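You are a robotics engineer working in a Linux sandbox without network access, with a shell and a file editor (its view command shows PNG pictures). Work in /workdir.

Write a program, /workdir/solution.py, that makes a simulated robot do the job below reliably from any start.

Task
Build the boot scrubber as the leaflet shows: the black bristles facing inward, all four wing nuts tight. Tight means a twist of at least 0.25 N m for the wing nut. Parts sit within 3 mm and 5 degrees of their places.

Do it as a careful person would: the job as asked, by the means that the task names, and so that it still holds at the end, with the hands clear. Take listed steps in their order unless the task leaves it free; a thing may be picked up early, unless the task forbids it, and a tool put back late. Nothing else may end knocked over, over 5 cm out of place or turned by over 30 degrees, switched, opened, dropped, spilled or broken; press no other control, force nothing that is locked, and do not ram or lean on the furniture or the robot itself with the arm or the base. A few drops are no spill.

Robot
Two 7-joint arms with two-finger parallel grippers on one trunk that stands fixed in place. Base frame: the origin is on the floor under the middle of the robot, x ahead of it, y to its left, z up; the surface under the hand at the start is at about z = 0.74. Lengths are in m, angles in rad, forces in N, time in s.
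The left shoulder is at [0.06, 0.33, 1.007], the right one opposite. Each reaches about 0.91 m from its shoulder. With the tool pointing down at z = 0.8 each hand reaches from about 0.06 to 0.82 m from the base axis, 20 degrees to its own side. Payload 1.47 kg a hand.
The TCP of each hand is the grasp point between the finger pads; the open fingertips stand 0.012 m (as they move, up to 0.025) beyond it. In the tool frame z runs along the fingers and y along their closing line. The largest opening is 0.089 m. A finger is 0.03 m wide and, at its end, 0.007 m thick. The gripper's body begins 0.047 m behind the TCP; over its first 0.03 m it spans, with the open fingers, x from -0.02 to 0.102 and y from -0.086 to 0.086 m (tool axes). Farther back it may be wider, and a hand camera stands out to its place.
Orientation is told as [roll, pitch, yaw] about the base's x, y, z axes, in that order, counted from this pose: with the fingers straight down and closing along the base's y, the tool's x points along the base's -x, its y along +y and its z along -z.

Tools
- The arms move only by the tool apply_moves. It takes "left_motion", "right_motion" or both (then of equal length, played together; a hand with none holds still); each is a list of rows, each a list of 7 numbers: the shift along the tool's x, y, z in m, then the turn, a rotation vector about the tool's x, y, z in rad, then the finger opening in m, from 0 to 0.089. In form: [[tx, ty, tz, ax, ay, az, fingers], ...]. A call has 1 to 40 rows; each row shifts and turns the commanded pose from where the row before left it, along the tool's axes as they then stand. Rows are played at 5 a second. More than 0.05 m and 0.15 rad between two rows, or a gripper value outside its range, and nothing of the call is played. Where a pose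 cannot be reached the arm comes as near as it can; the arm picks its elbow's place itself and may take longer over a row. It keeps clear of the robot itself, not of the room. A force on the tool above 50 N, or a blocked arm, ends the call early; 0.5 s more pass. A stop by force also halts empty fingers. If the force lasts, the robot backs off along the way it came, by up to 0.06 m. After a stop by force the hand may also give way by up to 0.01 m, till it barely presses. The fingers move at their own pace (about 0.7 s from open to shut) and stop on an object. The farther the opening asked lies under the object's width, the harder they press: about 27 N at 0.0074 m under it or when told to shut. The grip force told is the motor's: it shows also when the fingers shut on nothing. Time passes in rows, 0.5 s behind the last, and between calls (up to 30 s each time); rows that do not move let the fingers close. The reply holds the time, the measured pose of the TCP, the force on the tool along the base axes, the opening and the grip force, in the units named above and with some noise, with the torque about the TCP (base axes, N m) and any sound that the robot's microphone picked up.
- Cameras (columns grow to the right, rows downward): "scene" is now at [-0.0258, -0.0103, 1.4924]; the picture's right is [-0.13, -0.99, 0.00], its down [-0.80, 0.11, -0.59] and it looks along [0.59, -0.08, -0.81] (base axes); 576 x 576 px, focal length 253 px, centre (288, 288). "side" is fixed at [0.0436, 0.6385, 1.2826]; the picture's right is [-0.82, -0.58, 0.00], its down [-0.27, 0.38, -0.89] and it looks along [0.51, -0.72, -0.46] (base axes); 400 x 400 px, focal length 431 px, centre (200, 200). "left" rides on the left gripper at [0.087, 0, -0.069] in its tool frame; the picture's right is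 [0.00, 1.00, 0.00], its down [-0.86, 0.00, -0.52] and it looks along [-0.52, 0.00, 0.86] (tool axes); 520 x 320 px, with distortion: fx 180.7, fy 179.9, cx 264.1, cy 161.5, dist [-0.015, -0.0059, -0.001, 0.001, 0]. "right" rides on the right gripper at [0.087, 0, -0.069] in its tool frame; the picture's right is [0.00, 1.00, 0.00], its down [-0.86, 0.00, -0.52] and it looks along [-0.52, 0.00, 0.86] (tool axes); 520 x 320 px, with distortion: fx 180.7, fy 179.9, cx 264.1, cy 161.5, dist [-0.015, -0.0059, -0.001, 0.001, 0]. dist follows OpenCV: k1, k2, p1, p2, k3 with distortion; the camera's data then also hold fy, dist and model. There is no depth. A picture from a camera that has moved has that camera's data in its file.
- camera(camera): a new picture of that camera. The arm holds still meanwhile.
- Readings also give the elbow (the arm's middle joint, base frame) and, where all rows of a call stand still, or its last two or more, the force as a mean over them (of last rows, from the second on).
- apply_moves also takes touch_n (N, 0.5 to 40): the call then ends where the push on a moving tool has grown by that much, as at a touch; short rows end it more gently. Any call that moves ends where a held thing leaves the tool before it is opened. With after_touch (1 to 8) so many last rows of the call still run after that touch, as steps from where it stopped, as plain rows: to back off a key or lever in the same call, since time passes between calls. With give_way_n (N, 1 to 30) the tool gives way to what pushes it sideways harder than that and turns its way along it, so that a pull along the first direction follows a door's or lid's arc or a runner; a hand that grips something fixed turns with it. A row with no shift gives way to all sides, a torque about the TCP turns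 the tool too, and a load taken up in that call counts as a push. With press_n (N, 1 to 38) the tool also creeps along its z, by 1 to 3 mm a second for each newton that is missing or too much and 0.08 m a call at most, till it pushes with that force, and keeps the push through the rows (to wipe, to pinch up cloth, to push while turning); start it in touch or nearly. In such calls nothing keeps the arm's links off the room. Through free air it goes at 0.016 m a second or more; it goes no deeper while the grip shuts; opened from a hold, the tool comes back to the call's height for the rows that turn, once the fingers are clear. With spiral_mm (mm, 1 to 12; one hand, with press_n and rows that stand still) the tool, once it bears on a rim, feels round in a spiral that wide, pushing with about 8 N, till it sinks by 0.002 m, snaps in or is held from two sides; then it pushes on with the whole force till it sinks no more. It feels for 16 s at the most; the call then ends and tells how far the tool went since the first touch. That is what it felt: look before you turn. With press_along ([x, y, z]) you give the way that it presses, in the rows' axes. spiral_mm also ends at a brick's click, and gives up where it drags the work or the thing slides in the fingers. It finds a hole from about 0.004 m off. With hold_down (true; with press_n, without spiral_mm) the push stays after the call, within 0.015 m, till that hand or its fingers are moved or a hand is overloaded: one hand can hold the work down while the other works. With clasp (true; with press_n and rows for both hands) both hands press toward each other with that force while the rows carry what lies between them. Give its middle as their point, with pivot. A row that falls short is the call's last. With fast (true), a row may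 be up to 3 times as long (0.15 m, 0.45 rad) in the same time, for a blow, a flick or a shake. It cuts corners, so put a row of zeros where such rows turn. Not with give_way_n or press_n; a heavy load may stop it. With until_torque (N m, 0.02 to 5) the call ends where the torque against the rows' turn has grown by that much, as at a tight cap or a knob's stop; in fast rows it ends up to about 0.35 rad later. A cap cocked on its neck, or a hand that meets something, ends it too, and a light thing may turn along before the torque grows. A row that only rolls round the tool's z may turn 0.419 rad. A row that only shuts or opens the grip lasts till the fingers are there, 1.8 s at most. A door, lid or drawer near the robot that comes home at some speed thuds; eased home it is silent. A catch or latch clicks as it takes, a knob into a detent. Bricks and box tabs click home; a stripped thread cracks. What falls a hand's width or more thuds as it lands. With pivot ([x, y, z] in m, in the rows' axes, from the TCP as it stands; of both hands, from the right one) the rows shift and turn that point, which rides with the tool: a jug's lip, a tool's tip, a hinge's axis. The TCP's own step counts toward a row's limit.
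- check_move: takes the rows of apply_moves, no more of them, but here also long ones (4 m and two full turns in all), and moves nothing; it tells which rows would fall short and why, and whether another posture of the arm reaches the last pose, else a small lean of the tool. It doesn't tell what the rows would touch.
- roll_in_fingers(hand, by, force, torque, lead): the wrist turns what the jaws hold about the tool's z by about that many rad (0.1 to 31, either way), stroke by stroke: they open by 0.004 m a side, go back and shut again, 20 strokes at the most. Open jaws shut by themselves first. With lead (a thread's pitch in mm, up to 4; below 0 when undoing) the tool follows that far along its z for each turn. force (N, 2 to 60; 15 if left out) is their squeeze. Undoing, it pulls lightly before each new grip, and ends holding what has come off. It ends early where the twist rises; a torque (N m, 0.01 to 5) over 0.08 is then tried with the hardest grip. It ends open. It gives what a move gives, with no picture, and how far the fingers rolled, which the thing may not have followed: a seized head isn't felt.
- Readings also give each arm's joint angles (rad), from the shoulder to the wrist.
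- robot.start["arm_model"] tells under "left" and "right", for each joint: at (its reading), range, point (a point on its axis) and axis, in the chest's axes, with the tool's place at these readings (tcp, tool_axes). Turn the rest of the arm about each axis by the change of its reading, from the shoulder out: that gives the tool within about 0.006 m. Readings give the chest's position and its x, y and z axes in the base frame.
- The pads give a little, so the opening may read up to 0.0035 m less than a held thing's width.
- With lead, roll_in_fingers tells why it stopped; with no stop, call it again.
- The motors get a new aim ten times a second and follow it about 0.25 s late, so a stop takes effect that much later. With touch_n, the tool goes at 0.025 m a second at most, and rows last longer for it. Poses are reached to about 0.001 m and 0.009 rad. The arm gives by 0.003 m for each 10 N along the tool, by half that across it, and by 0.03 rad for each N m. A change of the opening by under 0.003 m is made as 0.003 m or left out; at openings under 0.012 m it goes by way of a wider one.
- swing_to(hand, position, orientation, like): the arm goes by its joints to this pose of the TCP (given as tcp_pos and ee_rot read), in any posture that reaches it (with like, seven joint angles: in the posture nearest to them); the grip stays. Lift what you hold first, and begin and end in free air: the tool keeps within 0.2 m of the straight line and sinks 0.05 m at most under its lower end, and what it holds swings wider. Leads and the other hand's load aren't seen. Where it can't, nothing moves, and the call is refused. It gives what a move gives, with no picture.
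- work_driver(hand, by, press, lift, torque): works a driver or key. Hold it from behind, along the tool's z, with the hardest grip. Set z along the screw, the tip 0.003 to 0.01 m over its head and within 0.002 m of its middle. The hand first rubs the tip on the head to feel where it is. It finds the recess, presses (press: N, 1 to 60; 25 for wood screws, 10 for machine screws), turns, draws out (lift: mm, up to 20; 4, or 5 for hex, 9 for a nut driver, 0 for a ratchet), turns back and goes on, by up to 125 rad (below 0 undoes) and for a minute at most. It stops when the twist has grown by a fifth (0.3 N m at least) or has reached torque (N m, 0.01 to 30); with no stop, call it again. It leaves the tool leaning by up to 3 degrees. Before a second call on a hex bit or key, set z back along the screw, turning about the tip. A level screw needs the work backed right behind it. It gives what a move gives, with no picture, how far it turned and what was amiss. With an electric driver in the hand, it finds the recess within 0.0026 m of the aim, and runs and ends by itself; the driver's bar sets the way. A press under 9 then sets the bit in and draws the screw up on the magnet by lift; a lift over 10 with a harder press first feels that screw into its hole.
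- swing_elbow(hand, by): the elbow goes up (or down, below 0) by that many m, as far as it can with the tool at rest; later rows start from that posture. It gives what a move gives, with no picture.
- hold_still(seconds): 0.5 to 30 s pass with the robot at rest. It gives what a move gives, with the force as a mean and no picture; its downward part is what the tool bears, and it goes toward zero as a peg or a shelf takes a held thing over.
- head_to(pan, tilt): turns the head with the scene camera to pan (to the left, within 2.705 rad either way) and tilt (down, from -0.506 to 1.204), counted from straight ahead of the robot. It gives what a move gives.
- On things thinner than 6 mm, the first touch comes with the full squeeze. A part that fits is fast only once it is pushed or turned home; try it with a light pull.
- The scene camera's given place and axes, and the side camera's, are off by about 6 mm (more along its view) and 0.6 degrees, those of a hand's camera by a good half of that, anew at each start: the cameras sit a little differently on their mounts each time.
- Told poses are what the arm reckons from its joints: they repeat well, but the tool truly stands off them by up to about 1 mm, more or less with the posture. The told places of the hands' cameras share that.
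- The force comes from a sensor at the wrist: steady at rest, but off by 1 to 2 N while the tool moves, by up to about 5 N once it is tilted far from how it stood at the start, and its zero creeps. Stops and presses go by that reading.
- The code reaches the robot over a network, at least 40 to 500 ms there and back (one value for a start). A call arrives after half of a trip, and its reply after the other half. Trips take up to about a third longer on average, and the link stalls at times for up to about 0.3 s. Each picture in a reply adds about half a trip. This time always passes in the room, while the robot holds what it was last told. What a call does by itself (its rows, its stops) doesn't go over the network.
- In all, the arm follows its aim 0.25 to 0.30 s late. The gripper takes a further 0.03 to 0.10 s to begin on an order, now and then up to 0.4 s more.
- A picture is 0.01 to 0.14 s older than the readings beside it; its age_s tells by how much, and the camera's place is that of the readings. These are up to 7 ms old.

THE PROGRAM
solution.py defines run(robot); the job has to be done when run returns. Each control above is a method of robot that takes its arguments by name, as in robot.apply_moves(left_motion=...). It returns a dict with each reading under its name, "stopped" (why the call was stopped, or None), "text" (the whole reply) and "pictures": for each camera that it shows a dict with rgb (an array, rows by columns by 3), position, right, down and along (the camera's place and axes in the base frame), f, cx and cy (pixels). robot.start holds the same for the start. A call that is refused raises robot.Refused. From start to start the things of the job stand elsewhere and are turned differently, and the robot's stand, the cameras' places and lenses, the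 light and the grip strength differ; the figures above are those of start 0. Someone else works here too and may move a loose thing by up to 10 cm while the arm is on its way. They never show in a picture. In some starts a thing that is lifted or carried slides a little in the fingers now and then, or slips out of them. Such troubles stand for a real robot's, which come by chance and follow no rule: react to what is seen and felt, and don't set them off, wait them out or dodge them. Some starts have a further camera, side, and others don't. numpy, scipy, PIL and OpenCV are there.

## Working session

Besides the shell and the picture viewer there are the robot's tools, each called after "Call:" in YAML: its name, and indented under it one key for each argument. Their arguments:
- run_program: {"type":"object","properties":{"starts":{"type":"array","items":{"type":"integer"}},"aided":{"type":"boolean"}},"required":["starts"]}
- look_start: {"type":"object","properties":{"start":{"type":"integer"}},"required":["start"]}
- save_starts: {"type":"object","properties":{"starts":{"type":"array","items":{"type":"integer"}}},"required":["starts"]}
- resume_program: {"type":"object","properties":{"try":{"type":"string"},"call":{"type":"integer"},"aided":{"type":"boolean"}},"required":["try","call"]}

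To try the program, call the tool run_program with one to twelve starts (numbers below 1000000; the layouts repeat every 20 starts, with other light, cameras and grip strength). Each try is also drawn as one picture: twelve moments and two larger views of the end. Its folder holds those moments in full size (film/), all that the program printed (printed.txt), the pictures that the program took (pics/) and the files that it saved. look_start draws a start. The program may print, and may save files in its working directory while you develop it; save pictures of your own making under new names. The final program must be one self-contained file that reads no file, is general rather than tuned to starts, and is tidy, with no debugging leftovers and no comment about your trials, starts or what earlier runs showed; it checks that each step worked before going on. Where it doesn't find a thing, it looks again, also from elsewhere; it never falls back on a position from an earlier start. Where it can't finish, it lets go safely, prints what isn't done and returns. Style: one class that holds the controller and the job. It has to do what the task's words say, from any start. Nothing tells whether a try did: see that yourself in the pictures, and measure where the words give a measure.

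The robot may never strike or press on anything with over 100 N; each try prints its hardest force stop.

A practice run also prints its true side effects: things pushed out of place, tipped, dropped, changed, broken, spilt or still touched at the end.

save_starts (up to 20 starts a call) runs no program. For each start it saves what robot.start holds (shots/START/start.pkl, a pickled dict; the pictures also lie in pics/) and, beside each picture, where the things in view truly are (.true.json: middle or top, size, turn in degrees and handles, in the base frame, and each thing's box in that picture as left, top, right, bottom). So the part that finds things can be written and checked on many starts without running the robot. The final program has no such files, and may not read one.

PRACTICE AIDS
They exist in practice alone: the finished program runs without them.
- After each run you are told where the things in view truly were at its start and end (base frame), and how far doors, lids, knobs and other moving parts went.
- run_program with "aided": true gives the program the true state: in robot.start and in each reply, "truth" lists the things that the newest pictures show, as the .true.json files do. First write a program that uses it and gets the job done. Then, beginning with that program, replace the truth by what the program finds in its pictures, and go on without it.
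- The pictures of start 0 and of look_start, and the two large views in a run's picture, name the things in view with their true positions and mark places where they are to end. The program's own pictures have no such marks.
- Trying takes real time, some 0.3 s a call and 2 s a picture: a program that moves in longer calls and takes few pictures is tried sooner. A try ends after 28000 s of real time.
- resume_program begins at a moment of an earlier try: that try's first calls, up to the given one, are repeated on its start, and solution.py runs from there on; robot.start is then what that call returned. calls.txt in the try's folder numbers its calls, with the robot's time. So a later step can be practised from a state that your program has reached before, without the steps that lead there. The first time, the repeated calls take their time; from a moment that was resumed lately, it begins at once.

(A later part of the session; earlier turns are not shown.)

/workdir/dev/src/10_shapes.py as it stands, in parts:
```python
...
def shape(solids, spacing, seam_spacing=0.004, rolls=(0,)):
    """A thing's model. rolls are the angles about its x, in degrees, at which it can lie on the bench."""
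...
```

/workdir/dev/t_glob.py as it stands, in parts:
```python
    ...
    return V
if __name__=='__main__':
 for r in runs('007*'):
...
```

Call:
run_program:
  starts: [0,7,2,5,3,8,17]
  aided: true

```text
start 0: the program ran to its end; ended at 401 s after 209 calls; force stops 0; side effects: none; picture: runs/011_start0/film.png
truly, at the start (base frame, m): scrubber frame middle [0.481, -0.053, 0.794], turned -1.0 degrees; sole brush middle [0.565, 0.186, 0.761], turned -85.0 degrees; side brush middle [0.574, 0.291, 0.76], turned -78.0 degrees; sole brush middle [0.552, -0.247, 0.761], turned 98.0 degrees; side brush middle [0.693, -0.387, 0.76], turned -120.0 degrees; mud bar middle [0.392, 0.214, 0.766], turned -101.0 degrees; wing nut middle [0.663, -0.006, 0.751], turned -67.0 degrees; wing nut middle [0.347, -0.342, 0.751], turned 59.0 degrees; wing nut middle [0.343, -0.233, 0.751], turned -80.0 degrees; wing nut middle [0.408, -0.5, 0.751], turned 67.0 degrees; slotted rest middle [0.392, 0.214, 0.748], turned -101.0 degrees; peg board middle [0.399, -0.305, 0.748], turned -90.0 degrees; scrubber leaflet middle [0.837, 0.055, 0.873], turned -79.0 degrees
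truly, at the end (base frame, m): scrubber frame middle [0.481, -0.054, 0.794], turned -1.0 degrees; sole brush middle [0.565, 0.186, 0.761], turned -85.0 degrees; side brush middle [0.574, 0.291, 0.76], turned -78.0 degrees; sole brush middle [0.552, -0.247, 0.761], turned 98.0 degrees; side brush middle [0.573, -0.043, 0.812], turned 179.0 degrees; mud bar middle [0.392, 0.214, 0.766], turned -101.0 degrees; wing nut middle [0.663, -0.006, 0.751], turned -67.0 degrees; wing nut middle [0.347, -0.342, 0.751], turned 59.0 degrees; wing nut middle [0.343, -0.233, 0.751], turned -80.0 degrees; wing nut middle [0.408, -0.5, 0.751], turned 67.0 degrees; scrubber leaflet middle [0.837, 0.055, 0.873], turned -79.0 degrees; slotted rest middle [0.392, 0.214, 0.748], turned -101.0 degrees; peg board middle [0.399, -0.305, 0.748], turned -90.0 degrees

start 7: the program ran to its end; ended at 377 s after 216 calls; force stops 0; side effects: none; picture: runs/011_start7/film.png
truly, at the start (base frame, m): scrubber frame middle [0.59, 0.027, 0.794], turned 92.0 degrees; sole brush middle [0.629, 0.257, 0.761], turned -78.0 degrees; side brush middle [0.663, 0.387, 0.76], turned -114.0 degrees; sole brush middle [0.593, -0.184, 0.761], turned 105.0 degrees; side brush middle [0.775, -0.318, 0.76], turned -69.0 degrees; mud bar middle [0.43, 0.248, 0.766], turned -85.0 degrees; wing nut middle [0.578, -0.422, 0.751], turned -97.0 degrees; wing nut middle [0.395, -0.203, 0.751], turned 160.0 degrees; wing nut middle [0.532, -0.3, 0.751], turned -160.0 degrees; wing nut middle [0.44, -0.147, 0.759], turned 8.0 degrees; peg board middle [0.449, -0.255, 0.748], turned -90.0 degrees; slotted rest middle [0.43, 0.248, 0.748], turned -85.0 degrees
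truly, at the end (base frame, m): scrubber frame middle [0.59, 0.027, 0.794], turned 92.0 degrees; sole brush middle [0.629, 0.257, 0.761], turned -78.0 degrees; side brush middle [0.574, 0.117, 0.812], turned -87.0 degrees; sole brush middle [0.593, -0.184, 0.761], turned 105.0 degrees; side brush middle [0.775, -0.318, 0.76], turned -69.0 degrees; mud bar middle [0.43, 0.248, 0.766], turned -85.0 degrees; wing nut middle [0.578, -0.422, 0.751], turned -97.0 degrees; wing nut middle [0.395, -0.203, 0.751], turned 160.0 degrees; wing nut middle [0.532, -0.3, 0.751], turned -160.0 degrees; wing nut middle [0.44, -0.147, 0.759], turned 8.0 degrees; slotted rest middle [0.43, 0.248, 0.748], turned -85.0 degrees; scrubber leaflet middle [0.881, 0.09, 0.873], turned -90.0 degrees; peg board middle [0.449, -0.255, 0.748], turned -90.0 degrees

start 2: the program ran to its end; ended at 788 s after 474 calls; force stops 0; side effects: none; picture: runs/011_start2/film.png
truly, at the start (base frame, m): scrubber frame middle [0.483, 0.077, 0.794], turned -98.0 degrees; sole brush middle [0.481, 0.286, 0.761], turned -89.0 degrees; side brush middle [0.554, 0.439, 0.76], turned 49.0 degrees; sole brush middle [0.581, -0.16, 0.761], turned 80.0 degrees; side brush middle [0.443, -0.392, 0.76], turned 2.0 degrees; mud bar middle [0.381, 0.401, 0.766], turned -97.0 degrees; wing nut middle [0.517, -0.245, 0.751], turned -62.0 degrees; wing nut middle [0.315, 0.19, 0.751], turned -80.0 degrees; wing nut middle [0.305, -0.263, 0.751], turned -96.0 degrees; wing nut middle [0.388, -0.13, 0.759], turned -176.0 degrees; peg board middle [0.365, -0.214, 0.748], turned -92.0 degrees; slotted rest middle [0.381, 0.401, 0.748], turned -97.0 degrees
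truly, at the end (base frame, m): scrubber frame middle [0.483, 0.077, 0.794], turned -98.0 degrees; sole brush middle [0.5, 0.105, 0.773], turned -98.0 degrees; side brush middle [0.554, 0.439, 0.76], turned 49.0 degrees; sole brush middle [0.581, -0.16, 0.761], turned 80.0 degrees; side brush middle [0.443, -0.392, 0.76], turned 2.0 degrees; mud bar middle [0.381, 0.401, 0.766], turned -97.0 degrees; wing nut middle [0.517, -0.245, 0.751], turned -62.0 degrees; wing nut middle [0.315, 0.19, 0.751], turned -80.0 degrees; wing nut middle [0.305, -0.263, 0.751], turned -96.0 degrees; wing nut middle [0.388, -0.13, 0.759], turned -176.0 degrees; scrubber leaflet middle [0.837, 0.029, 0.873], turned -89.0 degrees; slotted rest middle [0.381, 0.401, 0.748], turned -97.0 degrees; peg board middle [0.365, -0.214, 0.748], turned -92.0 degrees
all last):
  File "solution.py", line 1436, in run
    try: _TEST(job) if '_TEST' in globals() else job.work()
         ~~~~~^^^^^
  File "solution.py", line 1509, in _TEST
    _grid(job, 'sole brush', _cross(1.0, 1.6, 2.4), 0.010); job.mount('sole brush')
                                                            ~~~~~~~~~^^^^^^^^^^^^^^
  File "solution.py", line 1404, in g
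    try: r = f(self, *a, **k)
             ~^^^^^^^^^^^^^^^
  File "solution.py", line 1334, in mount
    raise RuntimeError(f"a {kind} would not go into its place")
RuntimeError: a sole brush would not go into its place

start 5: the program ran to its end; ended at 889 s after 496 calls; force stops 0; side effects: none; picture: runs/011_start5/film.png
truly, at the start (base frame, m): scrubber frame middle [0.434, 0.049, 0.794], turned -90.0 degrees; sole brush middle [0.375, 0.295, 0.761], turned 4.0 degrees; side brush middle [0.527, 0.371, 0.76], turned -54.0 degrees; sole brush middle [0.485, -0.134, 0.761], turned -88.0 degrees; side brush middle [0.45, -0.26, 0.76], turned 84.0 degrees; mud bar middle [0.285, 0.328, 0.766], turned -99.0 degrees; wing nut middle [0.41, -0.436, 0.751], turned -64.0 degrees; wing nut middle [0.447, -0.341, 0.751], turned -139.0 degrees; wing nut middle [0.264, -0.102, 0.751], turned -74.0 degrees; wing nut middle [0.377, -0.363, 0.751], turned 0.0 degrees; peg board middle [0.299, -0.255, 0.748], turned -90.0 degrees; slotted rest middle [0.285, 0.328, 0.748], turned -99.0 degrees
truly, at the end (base frame, m): scrubber frame middle [0.434, 0.049, 0.794], turned -90.0 degrees; sole brush middle [0.446, 0.08, 0.773], turned -90.0 degrees; side brush middle [0.527, 0.371, 0.76], turned -54.0 degrees; sole brush middle [0.485, -0.134, 0.761], turned -88.0 degrees; side brush middle [0.45, -0.26, 0.76], turned 84.0 degrees; mud bar middle [0.285, 0.328, 0.766], turned -99.0 degrees; wing nut middle [0.41, -0.436, 0.751], turned -64.0 degrees; wing nut middle [0.447, -0.341, 0.751], turned -139.0 degrees; wing nut middle [0.264, -0.102, 0.751], turned -74.0 degrees; wing nut middle [0.377, -0.363, 0.751], turned 0.0 degrees; scrubber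 leaflet middle [0.749, 0.019, 0.873], turned -73.0 degrees; slotted rest middle [0.285, 0.328, 0.748], turned -99.0 degrees; peg board middle [0.299, -0.255, 0.748], turned -90.0 degrees
all last):
  File "solution.py", line 1436, in run
    try: _TEST(job) if '_TEST' in globals() else job.work()
         ~~~~~^^^^^
  File "solution.py", line 1509, in _TEST
    _grid(job, 'sole brush', _cross(1.0, 1.6, 2.4), 0.010); job.mount('sole brush')
                                                            ~~~~~~~~~^^^^^^^^^^^^^^
  File "solution.py", line 1404, in g
    try: r = f(self, *a, **k)
             ~^^^^^^^^^^^^^^^
  File "solution.py", line 1334, in mount
    raise RuntimeError(f"a {kind} would not go into its place")
RuntimeError: a sole brush would not go into its place

start 3: the program ran to its end; ended at 912 s after 477 calls; force stops 0; side effects: none; picture: runs/011_start3/film.png
truly, at the start (base frame, m): scrubber frame middle [0.45, 0.029, 0.794], turned -81.0 degrees; sole brush middle [0.432, 0.269, 0.761], turned -93.0 degrees; side brush middle [0.563, 0.384, 0.76], turned 70.0 degrees; sole brush middle [0.449, -0.191, 0.761], turned -87.0 degrees; side brush middle [0.531, -0.319, 0.76], turned -131.0 degrees; mud bar middle [0.282, 0.321, 0.766], turned -99.0 degrees; wing nut middle [0.27, -0.007, 0.751], turned -146.0 degrees; wing nut middle [0.299, -0.225, 0.759], turned 0.0 degrees; wing nut middle [0.255, -0.168, 0.751], turned 83.0 degrees; wing nut middle [0.373, -0.349, 0.751], turned 66.0 degrees; peg board middle [0.299, -0.255, 0.748], turned -90.0 degrees; slotted rest middle [0.282, 0.321, 0.748], turned -99.0 degrees; scrubber leaflet middle [0.745, 0.061, 0.873], turned -80.0 degrees
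truly, at the end (base frame, m): scrubber frame middle [0.45, 0.029, 0.794], turned -81.0 degrees; sole brush middle [0.432, 0.268, 0.761], turned -93.0 degrees; side brush middle [0.374, 0.364, 0.791], turned 87.0 degrees; sole brush middle [0.449, -0.191, 0.761], turned -87.0 degrees; side brush middle [0.477, -0.059, 0.812], turned 99.0 degrees; mud bar middle [0.282, 0.321, 0.766], turned -99.0 degrees; wing nut middle [0.27, -0.007, 0.751], turned -146.0 degrees; wing nut middle [0.299, -0.225, 0.759], turned 0.0 degrees; wing nut middle [0.255, -0.168, 0.751], turned 83.0 degrees; wing nut middle [0.373, -0.349, 0.751], turned 66.0 degrees; scrubber leaflet middle [0.745, 0.061, 0.873], turned -80.0 degrees; peg board middle [0.299, -0.255, 0.748], turned -90.0 degrees; slotted rest middle [0.282, 0.321, 0.748], turned -99.0 degrees
Traceback (most recent call last):
  File "solution.py", line 1436, in run
    try: _TEST(job) if '_TEST' in globals() else job.work()
         ~~~~~^^^^^
  File "solution.py", line 1512, in _TEST
    job.mount('side brush'); job.mount('side brush')
    ~~~~~~~~~^^^^^^^^^^^^^^
  File "solution.py", line 1404, in g
    try: r = f(self, *a, **k)
             ~^^^^^^^^^^^^^^^
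  File "solution.py", line 1334, in mount
    raise RuntimeError(f"a {kind} would not go into its place")
RuntimeError: a side brush would not go into its place

start 8: the program ran to its end; ended at 910 s after 592 calls; force stops 0; side effects: none; picture: runs/011_start8/film.png
truly, at the start (base frame, m): scrubber frame middle [0.423, 0.005, 0.794], turned 173.0 degrees; sole brush middle [0.453, 0.194, 0.761], turned -85.0 degrees; side brush middle [0.503, 0.362, 0.76], turned 30.0 degrees; sole brush middle [0.477, -0.187, 0.761], turned -94.0 degrees; side brush middle [0.411, -0.392, 0.76], turned -8.0 degrees; mud bar middle [0.296, 0.286, 0.766], turned -80.0 degrees; wing nut middle [0.333, -0.45, 0.751], turned -177.0 degrees; wing nut middle [0.513, -0.264, 0.751], turned 51.0 degrees; wing nut middle [0.256, -0.472, 0.751], turned -84.0 degrees; wing nut middle [0.291, -0.203, 0.759], turned -20.0 degrees; peg board middle [0.294, -0.284, 0.748], turned -76.0 degrees; scrubber leaflet middle [0.699, -0.008, 0.873], turned -92.0 degrees; slotted rest middle [0.296, 0.286, 0.748], turned -80.0 degrees
truly, at the end (base frame, m): scrubber frame middle [0.406, 0.005, 0.794], turned 174.0 degrees; sole brush middle [0.453, 0.194, 0.761], turned -85.0 degrees; side brush middle [0.461, 0.375, 0.76], turned -178.0 degrees; sole brush middle [0.477, -0.187, 0.761], turned -94.0 degrees; side brush middle [0.58, -0.029, 0.766], turned -2.0 degrees; mud bar middle [0.296, 0.286, 0.766], turned -80.0 degrees; wing nut middle [0.333, -0.45, 0.751], turned -177.0 degrees; wing nut middle [0.513, -0.264, 0.751], turned 51.0 degrees; wing nut middle [0.256, -0.472, 0.751], turned -84.0 degrees; wing nut middle [0.291, -0.203, 0.759], turned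 -20.0 degrees; scrubber leaflet middle [0.703, -0.008, 0.873], turned -92.0 degrees; peg board middle [0.294, -0.284, 0.748], turned -76.0 degrees; slotted rest middle [0.296, 0.286, 0.748], turned -80.0 degrees
Traceback (most recent call last):
  File "solution.py", line 1436, in run
    try: _TEST(job) if '_TEST' in globals() else job.work()
         ~~~~~^^^^^
  File "solution.py", line 1512, in _TEST
    job.mount('side brush'); job.mount('side brush')
    ~~~~~~~~~^^^^^^^^^^^^^^
  File "solution.py", line 1404, in g
    try: r = f(self, *a, **k)
             ~^^^^^^^^^^^^^^^
  File "solution.py", line 1334, in mount
    raise RuntimeError(f"a {kind} would not go into its place")
RuntimeError: a side brush would not go into its place

start 17: the program ran to its end; ended at 626 s after 350 calls; force stops 0; side effects: none; picture: runs/011_start17/film.png
truly, at the start (base frame, m): scrubber frame middle [0.505, 0.084, 0.794], turned 175.0 degrees; sole brush middle [0.6, 0.279, 0.761], turned -92.0 degrees; side brush middle [0.513, 0.426, 0.76], turned 161.0 degrees; sole brush middle [0.592, -0.117, 0.761], turned -82.0 degrees; side brush middle [0.555, -0.214, 0.76], turned -95.0 degrees; mud bar middle [0.399, 0.298, 0.766], turned -68.0 degrees; wing nut middle [0.505, -0.296, 0.751], turned 40.0 degrees; wing nut middle [0.345, -0.106, 0.751], turned -2.0 degrees; wing nut middle [0.699, -0.185, 0.751], turned 162.0 degrees; wing nut middle [0.328, -0.265, 0.751], turned -132.0 degrees; peg board middle [0.399, -0.205, 0.748], turned -90.0 degrees; slotted rest middle [0.399, 0.298, 0.748], turned -68.0 degrees
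truly, at the end (base frame, m): scrubber frame middle [0.502, 0.086, 0.794], turned 174.0 degrees; sole brush middle [0.6, 0.279, 0.761], turned -92.0 degrees; side brush middle [0.592, 0.065, 0.812], turned 174.0 degrees; sole brush middle [0.592, -0.117, 0.761], turned -82.0 degrees; side brush middle [0.41, 0.083, 0.812], turned -6.0 degrees; mud bar middle [0.399, 0.298, 0.766], turned -68.0 degrees; wing nut middle [0.505, -0.296, 0.751], turned 40.0 degrees; wing nut middle [0.345, -0.106, 0.751], turned -2.0 degrees; wing nut middle [0.699, -0.185, 0.751], turned 162.0 degrees; wing nut middle [0.328, -0.265, 0.751], turned -132.0 degrees; slotted rest middle [0.399, 0.298, 0.748], turned -68.0 degrees; peg board middle [0.399, -0.205, 0.748], turned -90.0 degrees; scrubber leaflet middle [0.867, 0.034, 0.873], turned -87.0 degrees
Traceback (most recent call last):
  File "solution.py", line 1436, in run
    try: _TEST(job) if '_TEST' in globals() else job.work()
         ~~~~~^^^^^
  File "solution.py", line 1512, in _TEST
    job.mount('side brush'); job.mount('side brush')
    ~~~~~~~~~^^^^^^^^^^^^^^
  File "solution.py", line 1404, in g
    try: r = f(self, *a, **k)
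             ~^^^^^^^^^^^^^^^
  File "solution.py", line 1334, in mount
    raise RuntimeError(f"a {kind} would not go into its place")
RuntimeError: a side brush would not go into its place
```

```bash
cd /workdir; for s in 0 7 2 5; do echo == $s; grep GRID runs/011_start$s/log.txt | cut -c18-140; done; ls runs/011_start0
```

```text
== 0
 GRID side brush (0, 0, 0) stop h38.9 at [-0.1  0.1] F [-0.1, 0.4, -1.1] T [-0.06, -0.01, -0.01]
 GRID side brush (0.5, 0, 0) free h29.7 at [0.4 0.5] F [-0.2, 0.0, -1.6] T [-0.01, -0.01, 0.0]
 GRID side brush (-0.5, 0, 0) free h29.3 at [-0.1  0.5] F [-0.2, 0.1, -1.4] T [-0.01, -0.01, 0.01]
 GRID side brush (0, 0.5, 0) free h29.2 at [0.6 1.1] F [-0.3, -0.1, -1.4] T [-0.03, -0.02, 0.01]
 GRID side brush (0, -0.5, 0) stop h39.5 at [0.2 0.1] F [-0.3, 0.2, -1.5] T [-0.04, 0.0, 0.01]
 GRID side brush (0, 0, 0) stop h39.8 at [-0.  -0.3] F [-0.2, 0.1, -0.1] T [0.04, -0.04, 0.0]
 GRID side brush (1.0, 0, 0) stop h55.4 at [1.3 0.7] F [0.0, -0.9, 0.1] T [0.0, -0.03, -0.02]
 GRID side brush (-1.0, 0, 0) free h28.1 at [-0.6  0.6] F [-0.2, 0.3, -1.5] T [0.0, 0.0, 0.0]
 GRID side brush (0, 1.0, 0) free h29.4 at [-0.1  1.6] F [-0.2, 0.2, -1.5] T [-0.03, -0.02, 0.0]
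 GRID side brush (0, -1.0, 0) stop h54.9 at [-0.2 -0.2] F [-0.1, 0.2, -1.4] T [-0.04, 0.0, 0.01]
 GRID side brush (0, 0, 0) stop h39.2 at [-0.2  0.3] F [0.1, 0.5, -1.2] T [-0.07, 0.02, 0.01]
 GRID side brush (1.6, 0, 0) stop h55.6 at [ 2.8 -0.6] F [0.1, 0.3, 0.6] T [-0.11, -0.04, 0.03]
 GRID side brush (-1.6, 0, 0) stop h53.3 at [-0.9  0.8] F [0.0, 1.1, -1.7] T [-0.04, 0.03, 0.02]
 GRID side brush (0, 1.6, 0) stop h54.3 at [0.2 1.8] F [0.2, 0.1, -1.5] T [-0.02, -0.03, 0.02]
 GRID side brush (0, -1.6, 0) stop h55.3 at [-0.5 -0.6] F [-0.3, 0.3, -1.8] T [-0.06, 0.01, 0.01]
 GRID side brush (0, 0, 0) stop h55.0 at [-0.2 -0.3] F [-0.2, -0.1, -1.7] T [0.01, 0.03, 0.01]
 GRID side brush (2.5, 0, 0) stop h55.9 at [ 3.  -0.1] F [-0.2, 0.2, 0.0] T [0.05, 0.0, 0.01]
 GRID side brush (-2.5, 0, 0) stop h56.4 at [-2.8 -0.2] F [0.0, 0.0, -1.7] T [-0.01, 0.01, 0.0]
 GRID side brush (0, 2.5, 0) stop h52.6 at [-0.6  1.9] F [0.8, 0.0, -1.6] T [-0.03, -0.04, -0.07]
 GRID side brush (0, -2.5, 0) stop h55.8 at [ 0.9 -2.2] F [-0.6, 0.0, 0.6] T [-0.12, -0.03, -0.02]
 GRID side brush (0, 0, 0) free h29.0 at [0.3 0.3] F [-0.2, 0.1, -1.6] T [-0.02, -0.01, 0.01]
 GRID side brush (0, 0, 0.5) stop h55.6 at [ 0.2 -0.5] F [-0.2, 0.5, 0.4] T [-0.15, -0.03, 0.0]
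 GRID side brush (0, 0, -0.5) stop h39.9 at [-0.1  0.2] F [-0.2, -0.2, -1.3] T [0.01, -0.03, 0.01]
 GRID side brush (0, 0, 1.0) stop h40.2 at [0.1 0.5] F [-0.2, 0.1, -1.6] T [-0.02, -0.02, 0.0]
 GRID side brush (0, 0, -1.0) stop h40.2 at [0.6 0.5] F [-0.3, -0.2, 0.2] T [0.12, -0.05, 0.02]
== 7
 GRID side brush (0, 0, 0) free h29.7 at [-0.1 -0.4] F [-0.1, 0.0, -1.5] T [0.0, -0.02, 0.01]
 GRID side brush (0.5, 0, 0) free h28.9 at [ 0.2 -0.1] F [0.1, 0.0, -1.7] T [-0.01, -0.05, 0.0]
 GRID side brush (-0.5, 0, 0) stop h38.0 at [-1.4 -0.8] F [0.1, -0.2, -0.8] T [-0.02, 0.04, 0.02]
 GRID side brush (0, 0.5, 0) stop h37.7 at [-0.7  0.3] F [-0.3, -0.1, -1.6] T [0.02, -0.05, 0.0]
 GRID side brush (0, -0.5, 0) stop h37.5 at [ 0. -1.] F [0.0, 0.0, -1.0] T [-0.02, -0.01, 0.0]
 GRID side brush (0, 0, 0) free h29.1 at [ 0.2 -0.4] F [-0.2, -0.2, -1.7] T [-0.03, -0.04, -0.01]
 GRID side brush (1.0, 0, 0) stop h38.2 at [0.7 0.4] F [0.2, 0.0, -2.0] T [-0.01, -0.07, 0.0]
 GRID side brush (-1.0, 0, 0) stop h37.5 at [-1.5  0.4] F [-0.2, -0.1, -1.0] T [-0.01, -0.02, 0.0]
 GRID side brush (0, 1.0, 0) stop h53.7 at [0.2 1.9] F [0.1, 0.1, -0.2] T [0.01, -0.01, 0.01]
 GRID side brush (0, -1.0, 0) stop h38.1 at [-0.9 -0.5] F [0.0, 0.0, -1.3] T [0.02, -0.09, 0.0]
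 GRID side brush (0, 0, 0) stop h38.4 at [-1.1  0.2] F [-0.4, 0.0, -1.9] T [-0.02, -0.07, -0.01]
 GRID side brush (1.6, 0, 0) stop h54.5 at [1.6 0.5] F [-0.1, -0.2, -1.8] T [0.01, -0.05, -0.01]
 GRID side brush (-1.6, 0, 0) free h28.6 at [-1.3 -0.6] F [-0.3, -0.1, -1.9] T [0.0, -0.05, -0.01]
 GRID side brush (0, 1.6, 0) stop h54.0 at [-0.5  1.1] F [0.3, -0.3, -0.3] T [0.05, 0.05, -0.01]
 GRID side brush (0, -1.6, 0) stop h53.9 at [-0.2 -1.1] F [-0.2, -0.1, -1.9] T [-0.01, -0.05, -0.01]
 GRID side brush (0, 0, 0) stop h38.1 at [-0.  -0.5] F [-0.2, -0.4, -1.9] T [0.0, -0.03, -0.02]
 GRID side brush (2.5, 0, 0) stop h54.6 at [2.8 0.4] F [-0.3, -0.1, -2.0] T [0.0, -0.07, -0.01]
 GRID side brush (-2.5, 0, 0) stop h54.2 at [-3.5  0.8] F [-0.4, -0.1, -2.0] T [0.0, -0.06, 0.0]
 GRID side brush (0, 2.5, 0) stop h54.0 at [-0.8  2.3] F [-0.7, 0.0, -0.3] T [0.03, -0.16, 0.01]
 GRID side brush (0, -2.5, 0) stop h53.8 at [-0.6 -2.2] F [-0.3, -0.3, -1.9] T [0.02, -0.05, 0.0]
 GRID side brush (0, 0, 0) stop h37.1 at [ 0.1 -0.1] F [0.4, -0.1, -2.1] T [-0.03, -0.08, -0.01]
 GRID side brush (0, 0, 0.5) stop h52.8 at [0.5 0.4] F [0.2, -0.2, -2.0] T [0.02, -0.07, 0.0]
 GRID side brush (0, 0, -0.5) free h29.1 at [ 0.1 -0.3] F [-0.4, -0.1, -2.2] T [0.01, -0.09, 0.0]
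 GRID side brush (0, 0, 1.0) stop h51.7 at [-0.5 -0. ] F [-0.6, -0.3, -2.5] T [-0.01, -0.06, -0.06]
 GRID side brush (0, 0, -1.0) free h28.6 at [-0.6 -0.1] F [-0.5, -0.1, -1.9] T [-0.01, -0.09, -0.01]
== 2
 GRID sole brush (0, 0, 0) free h13.5 at [-0.2  0.3] F [-0.4, 0.0, -1.5] T [0.01, -0.06, 0.01]
 GRID sole brush (1.0, 0, 0) free h12.6 at [0.6 0.1] F [0.6, 0.1, -1.2] T [0.01, -0.07, -0.01]
 GRID sole brush (-1.0, 0, 0) stop h16.9 at [-0.6  0.9] F [-0.3, -0.1, -1.4] T [0.0, -0.04, 0.0]
 GRID sole brush (0, 1.0, 0) free h13.9 at [0.6 0.2] F [-0.2, 0.4, -1.2] T [0.02, 0.0, -0.03]
 GRID sole brush (0, -1.0, 0) free h13.6 at [ 0.1 -0.9] F [-0.1, -0.1, -1.3] T [0.0, -0.01, 0.0]
 GRID sole brush (0, 0, 0) free h13.5 at [ 0.2 -0. ] F [-0.2, 0.1, -1.3] T [-0.02, -0.03, 0.01]
 GRID sole brush (1.6, 0, 0) stop h15.0 at [ 0.8 -0.1] F [1.5, 0.1, -1.8] T [-0.01, -0.04, 0.01]
 GRID sole brush (-1.6, 0, 0) free h13.4 at [-0.4  0.7] F [-0.6, 0.1, -1.3] T [-0.02, -0.03, 0.0]
 GRID sole brush (0, 1.6, 0) stop h14.0 at [-0.2  0.6] F [-0.3, 0.6, -0.8] T [-0.01, 0.02, -0.03]
 GRID sole brush (0, -1.6, 0) free h13.8 at [ 0.7 -1.3] F [-0.3, -2.3, -0.1] T [-0.15, -0.05, -0.1]
 GRID sole brush (0, 0, 0) stop h15.9 at [-0.3 -0. ] F [-0.2, 0.0, -1.2] T [-0.02, -0.03, 0.0]
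 GRID sole brush (2.4, 0, 0) stop h16.7 at [1.8 0.5] F [0.5, 0.1, -0.8] T [0.0, -0.09, 0.02]
 GRID sole brush (-2.4, 0, 0) stop h17.4 at [-3.7 -0.1] F [-0.3, -0.1, 0.3] T [-0.03, -0.07, -0.01]
 GRID sole brush (0, 2.4, 0) stop h18.6 at [-0.2  1.9] F [-0.1, 0.0, -1.3] T [-0.01, -0.01, -0.01]
 GRID sole brush (0, -2.4, 0) stop h16.3 at [ 0.9 -0.9] F [-0.6, -1.0, -0.6] T [-0.05, 0.04, 0.02]
 GRID sole brush (0, 0, 0) free h12.6 at [ 1.  -0.3] F [-0.2, 0.1, -1.2] T [-0.03, -0.01, 0.01]
== 5
 GRID sole brush (0, 0, 0) free h12.8 at [-0.2  0.4] F [0.4, -0.1, -1.4] T [0.02, 0.05, 0.02]
 GRID sole brush (1.0, 0, 0) free h13.4 at [ 0.7 -0.4] F [0.4, -0.3, -1.6] T [0.0, 0.04, 0.03]
 GRID sole brush (-1.0, 0, 0) stop h17.3 at [-0.7  0.6] F [0.2, -0.1, -1.6] T [0.03, 0.08, 0.01]
 GRID sole brush (0, 1.0, 0) stop h16.9 at [-0.2  0.5] F [0.4, 0.5, -1.4] T [-0.02, 0.07, -0.01]
 GRID sole brush (0, -1.0, 0) free h13.8 at [-0.1 -0.5] F [0.5, -0.1, -1.6] T [-0.03, 0.07, 0.03]
 GRID sole brush (0, 0, 0) free h13.2 at [ 0.6 -0.5] F [0.6, 0.1, -1.5] T [-0.01, 0.1, 0.01]
 GRID sole brush (1.6, 0, 0) stop h16.7 at [0.9 0.2] F [2.2, 0.5, -2.0] T [-0.02, 0.06, 0.03]
 GRID sole brush (-1.6, 0, 0) stop h18.1 at [-1.3  0.4] F [-0.7, 0.2, -0.5] T [-0.02, 0.06, 0.01]
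 GRID sole brush (0, 1.6, 0) stop h18.5 at [-0.5  1.7] F [0.4, 0.7, -0.3] T [0.02, 0.17, 0.03]
 GRID sole brush (0, -1.6, 0) stop h16.6 at [ 0.6 -1.1] F [0.9, -2.9, -2.5] T [-0.18, 0.09, 0.02]
 GRID sole brush (0, 0, 0) free h13.3 at [ 0.2 -0.2] F [0.7, 0.3, -1.5] T [-0.03, 0.12, 0.02]
 GRID sole brush (2.4, 0, 0) stop h18.8 at [1.8 0.5] F [1.4, 0.5, -1.3] T [-0.05, 0.01, 0.03]
 GRID sole brush (-2.4, 0, 0) stop h19.0 at [-3.   0.1] F [0.5, 0.5, -0.1] T [-0.07, 0.0, 0.01]
 GRID sole brush (0, 2.4, 0) stop h19.2 at [-0.5  2.8] F [0.4, 0.4, -1.5] T [-0.06, 0.08, 0.02]
 GRID sole brush (0, -2.4, 0) stop h19.6 at [-0.1 -2.6] F [0.4, 0.2, -1.1] T [-0.04, 0.05, 0.01]
 GRID sole brush (0, 0, 0) free h13.5 at [-0.4 -0.1] F [0.6, 0.2, -1.3] T [-0.03, 0.08, 0.02]
calls.txt
film
film.png
log.txt
pics
printed.txt
solution.py
```

```bash
cd /workdir; cat > dev/lg.sh <<'E'
# lg.sh RUN FROM TO
awk -v a=$2 -v b=$3 '$1>=a && $1<=b' /workdir/runs/$1/log.txt | grep -v "STOP\|plan_mounting\|> insert\|touch_n': 6\|carry_to = True\|pick = True\|recognise = <" | sed 's/ cpu[0-9.]*//; s/sole brush//; s/side brush//; s/wing nut//; s/mud bar//; s/0\.\([0-9]\{4\}\)/.\1/g; s/  */ /g; s/touch_n/t/' | cut -c1-${4:-170}
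E
sh dev/lg.sh 011_start2 205 275; echo; sh dev/lg.sh 011_start3 30 110
```

```text
 207 p 45 358 play 27 {'t': 3} z.7959 w.0439 F [0.3, 0.5, 0.7] T [-0.06, -0.24, -0.01] tw3.47
 207 p 45 358 insert = True <.5003 .1057 .7839 y-8.2 t0.0> hold<-.0002 .0001 -.0459 y179.8 t1.5>
 211 p 46 363 is_seated = False <.5005 .1051 .7813 y-8.0 t0.2> ERR[ 1.5 0.1 29.3] tt0 sup [0.29] 1
 215 p 48 371 inspect = True <.4997 .1054 .7512 y-8.3 t0.0> ERR[ 0.7 0.4 -0.9] tt0
 216 p 48 371 > pick <.4997 .1054 .7512 y-8.3 t0.0> plan(left c0.0 seat1 ax1 off0 w0.044 op0.068 gc0.0 <.4997 .1054 .7956 y-8.3 t180.0> tw3.5 -> <.5004 .1055 .7964 y-8.3 
 218 p 49 376 track = True <.5004 .1047 .7506 y-8.2 t0.3> ERR[ 1.3 -0.3 -1.4] tt0 sup [0.9] 1
 229 p 50 391 measure_hold = True <.4998 .1051 .7712 y-8.3 t0.3> hold<.0006 .0002 -.0431 y180.0 t0.0> ERR[ 0.8 0.2 -0.8] tt0 sup [0.96, 0.91, 0.89, 0.98] 4
 231 p 51 393 measure_hold = True <.5003 .1051 .7832 y-8.1 t0.2> hold<.0009 -.0000 -.0442 y180.0 t0.0> ERR[ 1.2 0. -1.8] tt0 sup [0.85, 0.85, 0.85, 0.85] 4
 231 p 51 393 track_frame = True frame<.4962 .0752 .7400 y-8.4 t0.1> sup [0.73] 1
 235 p 51 403 play 27 {'t': 3} z.7947 w.0439 F [-0.6, 0.4, -0.3] T [-0.06, -0.13, -0.01] tw3.47
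 235 p 51 403 insert = True <.5003 .1051 .7832 y-8.1 t0.2> hold<.0009 -.0000 -.0442 y180.0 t0.0>
 239 p 52 409 is_seated = False <.5002 .1028 .7793 y-8.3 t1.1> ERR[ 0.4 -3.5 27.3] tt0 sup [0.6] 1
 243 p 54 417 inspect = True <.5007 .1062 .7515 y-8.2 t0.0> ERR[ 0.7 0.2 -0.6] tt0
 244 p 54 417 > pick <.5007 .1062 .7515 y-8.2 t0.0> plan(left c0.0 seat1 ax1 off0 w0.044 op0.068 gc0.0 <.5007 .1062 .7959 y-8.2 t180.0> tw3.5 -> <.5007 .1058 .7964 y-8.4 
 246 p 55 422 track = True <.5016 .1058 .7512 y-8.2 t0.0> ERR[ 1.6 -0.2 -0.8] tt0 sup [0.79] 1
 257 p 56 437 measure_hold = True <.5005 .1054 .7712 y-8.2 t0.3> hold<.0010 -.0001 -.0445 y-180.0 t0.0> ERR[ 0.5 0.5 -0.8] tt0 sup [0.98, 0.96, 0.92, 0.98] 4
 258 p 56 438 carry_to = False <.5005 .1057 .7400 y0.0 t0.0>
 258 p 56 438 insert = False <.5005 .1057 .7400 y0.0 t0.0>
 262 p 58 445 inspect = True <.4998 .1057 .7511 y-8.6 t0.0> ERR[ 0.8 0.7 -0.9] tt0
 263 p 58 445 > pick <.4998 .1057 .7511 y-8.6 t0.0> plan(left c0.0 seat1 ax1 off0 w0.044 op0.068 gc0.0 <.4998 .1057 .7955 y-8.6 t180.0> tw3.5 -> <.5007 .1058 .7964 y-8.4 
 265 p 59 451 track = True <.5003 .1055 .7507 y-8.5 t0.2> ERR[ 1.2 0.5 -1.3] tt0 sup [0.93] 1

 30 p 12 89 spot = None [leaflet<.6338 .0516 .7400 y-79.8 t0.0>] sup [0.95] 1
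 30 p 12 89 spot = None [<.4336 .2718 .7400 y178.3 t0.0>]
 30 p 12 89 spot = None [peg board<.3015 -.2571 .7400 y91.2 t0.0>]
 30 p 12 89 spot = None [rest<.2832 .3217 .7400 y81.6 t0.0>]
 30 p 12 89 spot = None [<.2695 -.0078 .7400 y40.0 t0.0>]
 30 p 12 89 survey = None frame<.4625 .0316 .7400 y8.9 t0.1> leaflet<.6338 .0516 .7400 y-79.8 t0.0> <.5626 .3717 .7400 y-19.2 t0.0> side brush<.5436 -.3050 .7400 y140.4 t
 30 p 12 89 > mount 
 34 p 14 100 inspect = True <.5575 .3724 .7398 y-19.8 t0.0> ERR[-0.7 1.6 -0.2] tt0
 35 p 14 100 > pick <.5575 .3724 .7398 y-19.8 t0.0> plan(left c0.8 seat1 ax1 off0 w0.056 op0.082 gc0.0 <.5623 .3856 .7674 y-19.8 t180.0> tw2.7 -> <.4485 .1214 .8197 y-171
 37 p 15 103 track = True <.5575 .3723 .7399 y-19.8 t0.2> ERR[-0.7 1.5 -0.1] tt0 sup [0.94] 1
 48 p 16 119 measure_hold = True <.5570 .3723 .7610 y-20.1 t0.5> hold<.0004 .0139 -.0258 y-180.0 t0.0> ERR[-1. 1.3 1. ] tt0 sup [0.54, 0.55, 0.4, 0.55, 0.64, 0.35, 0.67, 
 50 p 17 129 measure_hold = False <.4479 .1419 .8710 y-168.8 t1.8> hold<.0004 .0139 -.0258 y-180.0 t0.0> ERR[-17.6 -6.4 24.6] tt15 sup [0.22, 0.29, 0.35, 0.32, 0.52, 0.46
 50 p 17 129 insert = False <.4479 .1419 .8710 y-168.8 t1.8> hold<.0004 .0139 -.0258 y-180.0 t0.0>
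 56 p 19 140 inspect = True <.5027 .0743 .8000 y5.4 t87.3> ERR[-2.1 1.9 7. ] tt90
 57 p 19 140 plan_relay = plan(left c6.5 seat- ax2 off0.068 w0.040 op0.066 gc1.7 <.5687 .1002 .8116 y-174.5 t177.3> tw0.5 -> <.5263 .4770 .7825 y-29.4 t120.0> tw2.1) <.50
 57 p 19 140 > relay <.5027 .0743 .8000 y5.4 t87.3> plan(left c6.5 seat- ax2 off0.068 w0.040 op0.066 gc1.7 <.5687 .1002 .8116 y-174.5 t177.3> tw0.5 -> <.5263 .4770 .7825 
 57 p 19 140 > pick <.5027 .0743 .8000 y5.4 t87.3> plan(left c6.5 seat- ax2 off0.068 w0.040 op0.066 gc1.7 <.5687 .1002 .8116 y-174.5 t177.3> tw0.5 -> <.5263 .4770 .7825 y
 59 p 20 153 track = True <.4977 .0740 .7993 y5.4 t87.4> ERR[-7.2 1.6 6.2] tt90 sup [0.71] 1
 64 p 20 162 play 14 {'t': 4} z.8018 w.0660 F [0.1, -0.1, 0.0] T [0.03, 0.01, 0.01] tw0.53
 70 p 21 170 measure_hold = True <.4980 .0741 .8127 y5.6 t87.1> hold<-.0681 -.0193 -.0165 y0.1 t90.0> ERR[-6.9 1.7 -0.3] tt91 sup [0.81, 0.81, 0.83, 0.81] 4
 72 p 21 181 SOUND heard: thud
 72 p 21 181 carry_to = False <.5850 .4301 .7400 y0.0 t0.0>
 72 p 21 181 relay = None <.5850 .4301 .7400 y0.0 t0.0>
 77 p 23 197 inspect = True <.5404 -.3090 .7382 y138.8 t0.0> ERR[ 0.2 -0.6 -1.8] tt0
 79 p 23 197 > pick <.5404 -.3090 .7382 y138.8 t0.0> plan(right c0.8 seat0 ax1 off0 w0.056 op0.082 gc0.0 <.5312 -.3196 .7657 y138.8 t180.0> tw0.7 -> <.4766 -.0584 .8194 y
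 81 p 24 204 track = True <.5410 -.3084 .7383 y138.6 t0.5> ERR[ 0.5 0.2 -1.7] tt0 sup [0.91] 1
 92 p 25 220 measure_hold = True <.5413 -.3080 .7576 y138.5 t0.6> hold<-.0001 .0145 -.0278 y179.8 t0.0> ERR[ 0.8 0.6 -2.4] tt0 sup [0.81, 0.81, 0.36, 0.81] 4
 94 p 26 228 measure_hold = True <.4789 -.0720 .8611 y9.2 t0.3> hold<-.0001 .0144 -.0272 y-179.9 t0.2> ERR[ 0.8 -0.2 -1.9] tt0 sup [0.64, 0.63, 0.45, 0.61, 0.73, 0.5, 0.7
 94 p 26 228 track_frame = True frame<.4626 .0307 .7400 y8.8 t0.1> sup [0.88] 1
 99 p 26 247 play 63 {'t': 3} z.8180 w.0561 F [0.4, 0.3, -2.0] T [-0.05, 0.08, -0.01] tw3.57
 99 p 26 247 insert = True <.4789 -.0720 .8611 y9.2 t0.3> hold<-.0001 .0144 -.0272 y-179.9 t0.2>
 103 p 27 252 is_seated = False <.4782 -.0725 .8636 y9.1 t0.9> ERR[-0. 0. 71.8] tt0 sup [0.33] 1
 107 p 29 261 inspect = True <.4784 -.0726 .7917 y8.7 t0.6> ERR[ 0.4 0.3 -0.3] tt0
 108 p 29 261 > pick <.4784 -.0726 .7917 y8.7 t0.6> plan(right c0.0 seat0 ax1 off0 w0.056 op0.082 gc0.0 <.4764 -.0587 .8191 y8.7 t179.8> tw3.6 -> <.4766 -.0593 .8193 y8.8
 110 p 30 267 track = True <.4786 -.0730 .7912 y8.8 t0.5> ERR[ 0.6 -0.1 -0.8] tt0 sup [0.92] 1
```

```bash
cd /workdir/dev; cat > pv.py <<'E'
import sys, os, cv2, numpy as np
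def files(run): return [f'/workdir/runs/{run}/pics/'+f for f in sorted(os.listdir(f'/workdir/runs/{run}/pics'), key=lambda f:int(f.split('_')[0])) if f.endswith('png') and not f.startswith('000')]
if __name__=='__main__':
    ims=[]
    for a in sys.argv[1:]:
        if '_start' in a: fs=files(a); run=a; continue
        im=cv2.imread(fs[int(a)-1]); im=cv2.resize(im,(780,480) if im.shape[1]==520 else (480,480),interpolation=cv2.INTER_CUBIC); cv2.putText(im,run+' p'+a,(3,14),0,.5,(0,255,255),1); ims.append(im)
    M=np.zeros((-(-len(ims)//2)*480,1560 if len(ims)>1 else 780,3),np.uint8)
    for k,i in enumerate(ims): M[k//2*480:k//2*480+480,k%2*780:k%2*780+i.shape[1]]=i
    cv2.imwrite('/workdir/view/a0.png',M)
E
python3 pv.py 011_start3 16 17 20 21; cd ..; grep -h "measure_hold = False\|carry_to = False\|SOUND" runs/011_start*/log.txt | cut -c1-200; grep -h "measure_hold = True" runs/011_start*/log.txt | grep -o "ERR.*tt[0-9]*" | sed 's/ERR\[//; s/\]//; s/tt//' | awk '{n++; for(i=1;i<4;i++){s[i]+=$i; q[i]+=$i*$i; if($i>m[i]||-$i>m[i])m[i]=($i>0?$i:-$i)}} END{for(i=1;i<4;i++)print s[i]/n, sqrt(q[i]/n), m[i], n}'; grep -h "measure_frame" runs/011_start*/log.txt | cut -c18-170
```

```text
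  49 p 16    114     SOUND heard: thud
  49 p 16    114    carry_to = False  side brush<0.5282 0.4128 0.7400 y0.0 t0.0> cpu0.1
 258 p 56    438    carry_to = False  sole brush<0.5005 0.1057 0.7400 y0.0 t0.0> cpu0.0
 276 p 60    466    measure_hold = False  sole brush<0.5003 0.1055 0.7507 y-8.5 t0.2> hold<0.0000 0.0000 -0.0444 y180.0 t0.0> ERR[ 1.2 -0.5 -1.3] tt0 cpu0.0
  50 p 17    129    measure_hold = False  side brush<0.4479 0.1419 0.8710 y-168.8 t1.8> hold<0.0004 0.0139 -0.0258 y-180.0 t0.0> ERR[-17.6  -6.4  24.6] tt15 cpu0.4 sup [0.22, 0.29, 0.35, 0.32, 0.52, 0
  72 p 21    181     SOUND heard: thud
  72 p 21    181    carry_to = False  side brush<0.5850 0.4301 0.7400 y0.0 t0.0> cpu0.1
 175 p 39    308    measure_hold = False  side brush<0.3104 0.0051 0.8644 y-96.3 t1.6> hold<0.0001 0.0132 -0.0215 y-180.0 t1.4> ERR[ 1.9  0.5 19. ] tt5 cpu0.4 sup [0.29, 0.31, 0.3, 0.31, 0.37, 0.33, 0
 351 p 70    573    carry_to = False  side brush<0.3801 0.0022 0.7400 y0.0 t0.0> cpu0.0
0.0211765 0.740694 6.9 255
0.0337255 0.537824 2.9 255
-0.924314 1.73758 9.6 255
  measure_frame = True frame<0.4812 -0.0406 0.7400 y88.8 t0.0>[ 0.0003  0.0007 -0.0036 -0.0037 -0.0045 -0.0021] cpu1.2 sup [0.88, 0.4] 2
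  measure_frame = True frame<0.4810 -0.0407 0.7401 y88.9 t0.0>[ 0.0026 -0.0004  0.0075  0.0008 -0.0054  0.0098] cpu0.5 sup [0.89] 1
  measure_frame = True frame<0.5044 0.0710 0.7400 y-94.8 t0.1>[-0.0022 -0.     -0.0003  0.0028  0.0019 -0.0064] cpu1.3 sup [0.38, 0.87] 2
  measure_frame = True frame<0.5043 0.0709 0.7400 y-94.8 t0.1>[-0.001  -0.0022  0.0022 -0.007  -0.005  -0.0044] cpu0.5 sup [0.9] 1
  measure_frame = True frame<0.4955 0.0745 0.7400 y-8.4 t0.0>[-0.0004  0.0001 -0.0031 -0.0009 -0.0018 -0.0007] cpu1.3 sup [0.39, 0.89] 2
  measure_frame = True frame<0.4961 0.0747 0.7400 y-8.5 t0.1>[-0.0025  0.0007 -0.0024 -0.0007  0.002   0.0031] cpu0.5 sup [0.87] 1
  measure_frame = True frame<0.4620 0.0319 0.7400 y8.9 t0.1>[ 0.0003  0.002  -0.0071 -0.0069  0.0064  0.0053] cpu1.3 sup [0.89, 0.44] 2
  measure_frame = True frame<0.4625 0.0316 0.7400 y8.9 t0.1>[-0.0043  0.0002 -0.0017  0.0003  0.0058  0.0001] cpu0.5 sup [0.88] 1
  measure_frame = True frame<0.4460 0.0498 0.7400 y-0.0 t0.1>[-0.0011 -0.0028 -0.0034 -0.0044  0.0022  0.0041] cpu1.4 sup [0.4, 0.88] 2
  measure_frame = True frame<0.4459 0.0496 0.7401 y-0.0 t0.1>[-0.003  -0.0014  0.0029 -0.0086  0.      0.003 ] cpu0.5 sup [0.86] 1
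  measure_frame = True frame<0.5775 0.0244 0.7400 y-178.0 t0.1>[ 0.0013  0.0048  0.0022  0.0022 -0.0014  0.0004] cpu1.3 sup [0.89, 0.38] 2
  measure_frame = True frame<0.5785 0.0259 0.7399 y-177.7 t0.1>[-0.0012 -0.      0.0052  0.0023  0.0027 -0.0054] cpu0.5 sup [0.87] 1
  measure_frame = True frame<0.4222 -0.0076 0.7400 y-97.2 t0.0>[-0.0013 -0.0004  0.0029  0.0061  0.002  -0.0047] cpu1.3 sup [0.87, 0.37] 2
  measure_frame = True frame<0.4211 -0.0087 0.7401 y-97.2 t0.2>[-0.0036 -0.0029  0.0064 -0.0016 -0.0001  0.    ] cpu0.5 sup [0.89] 1
```

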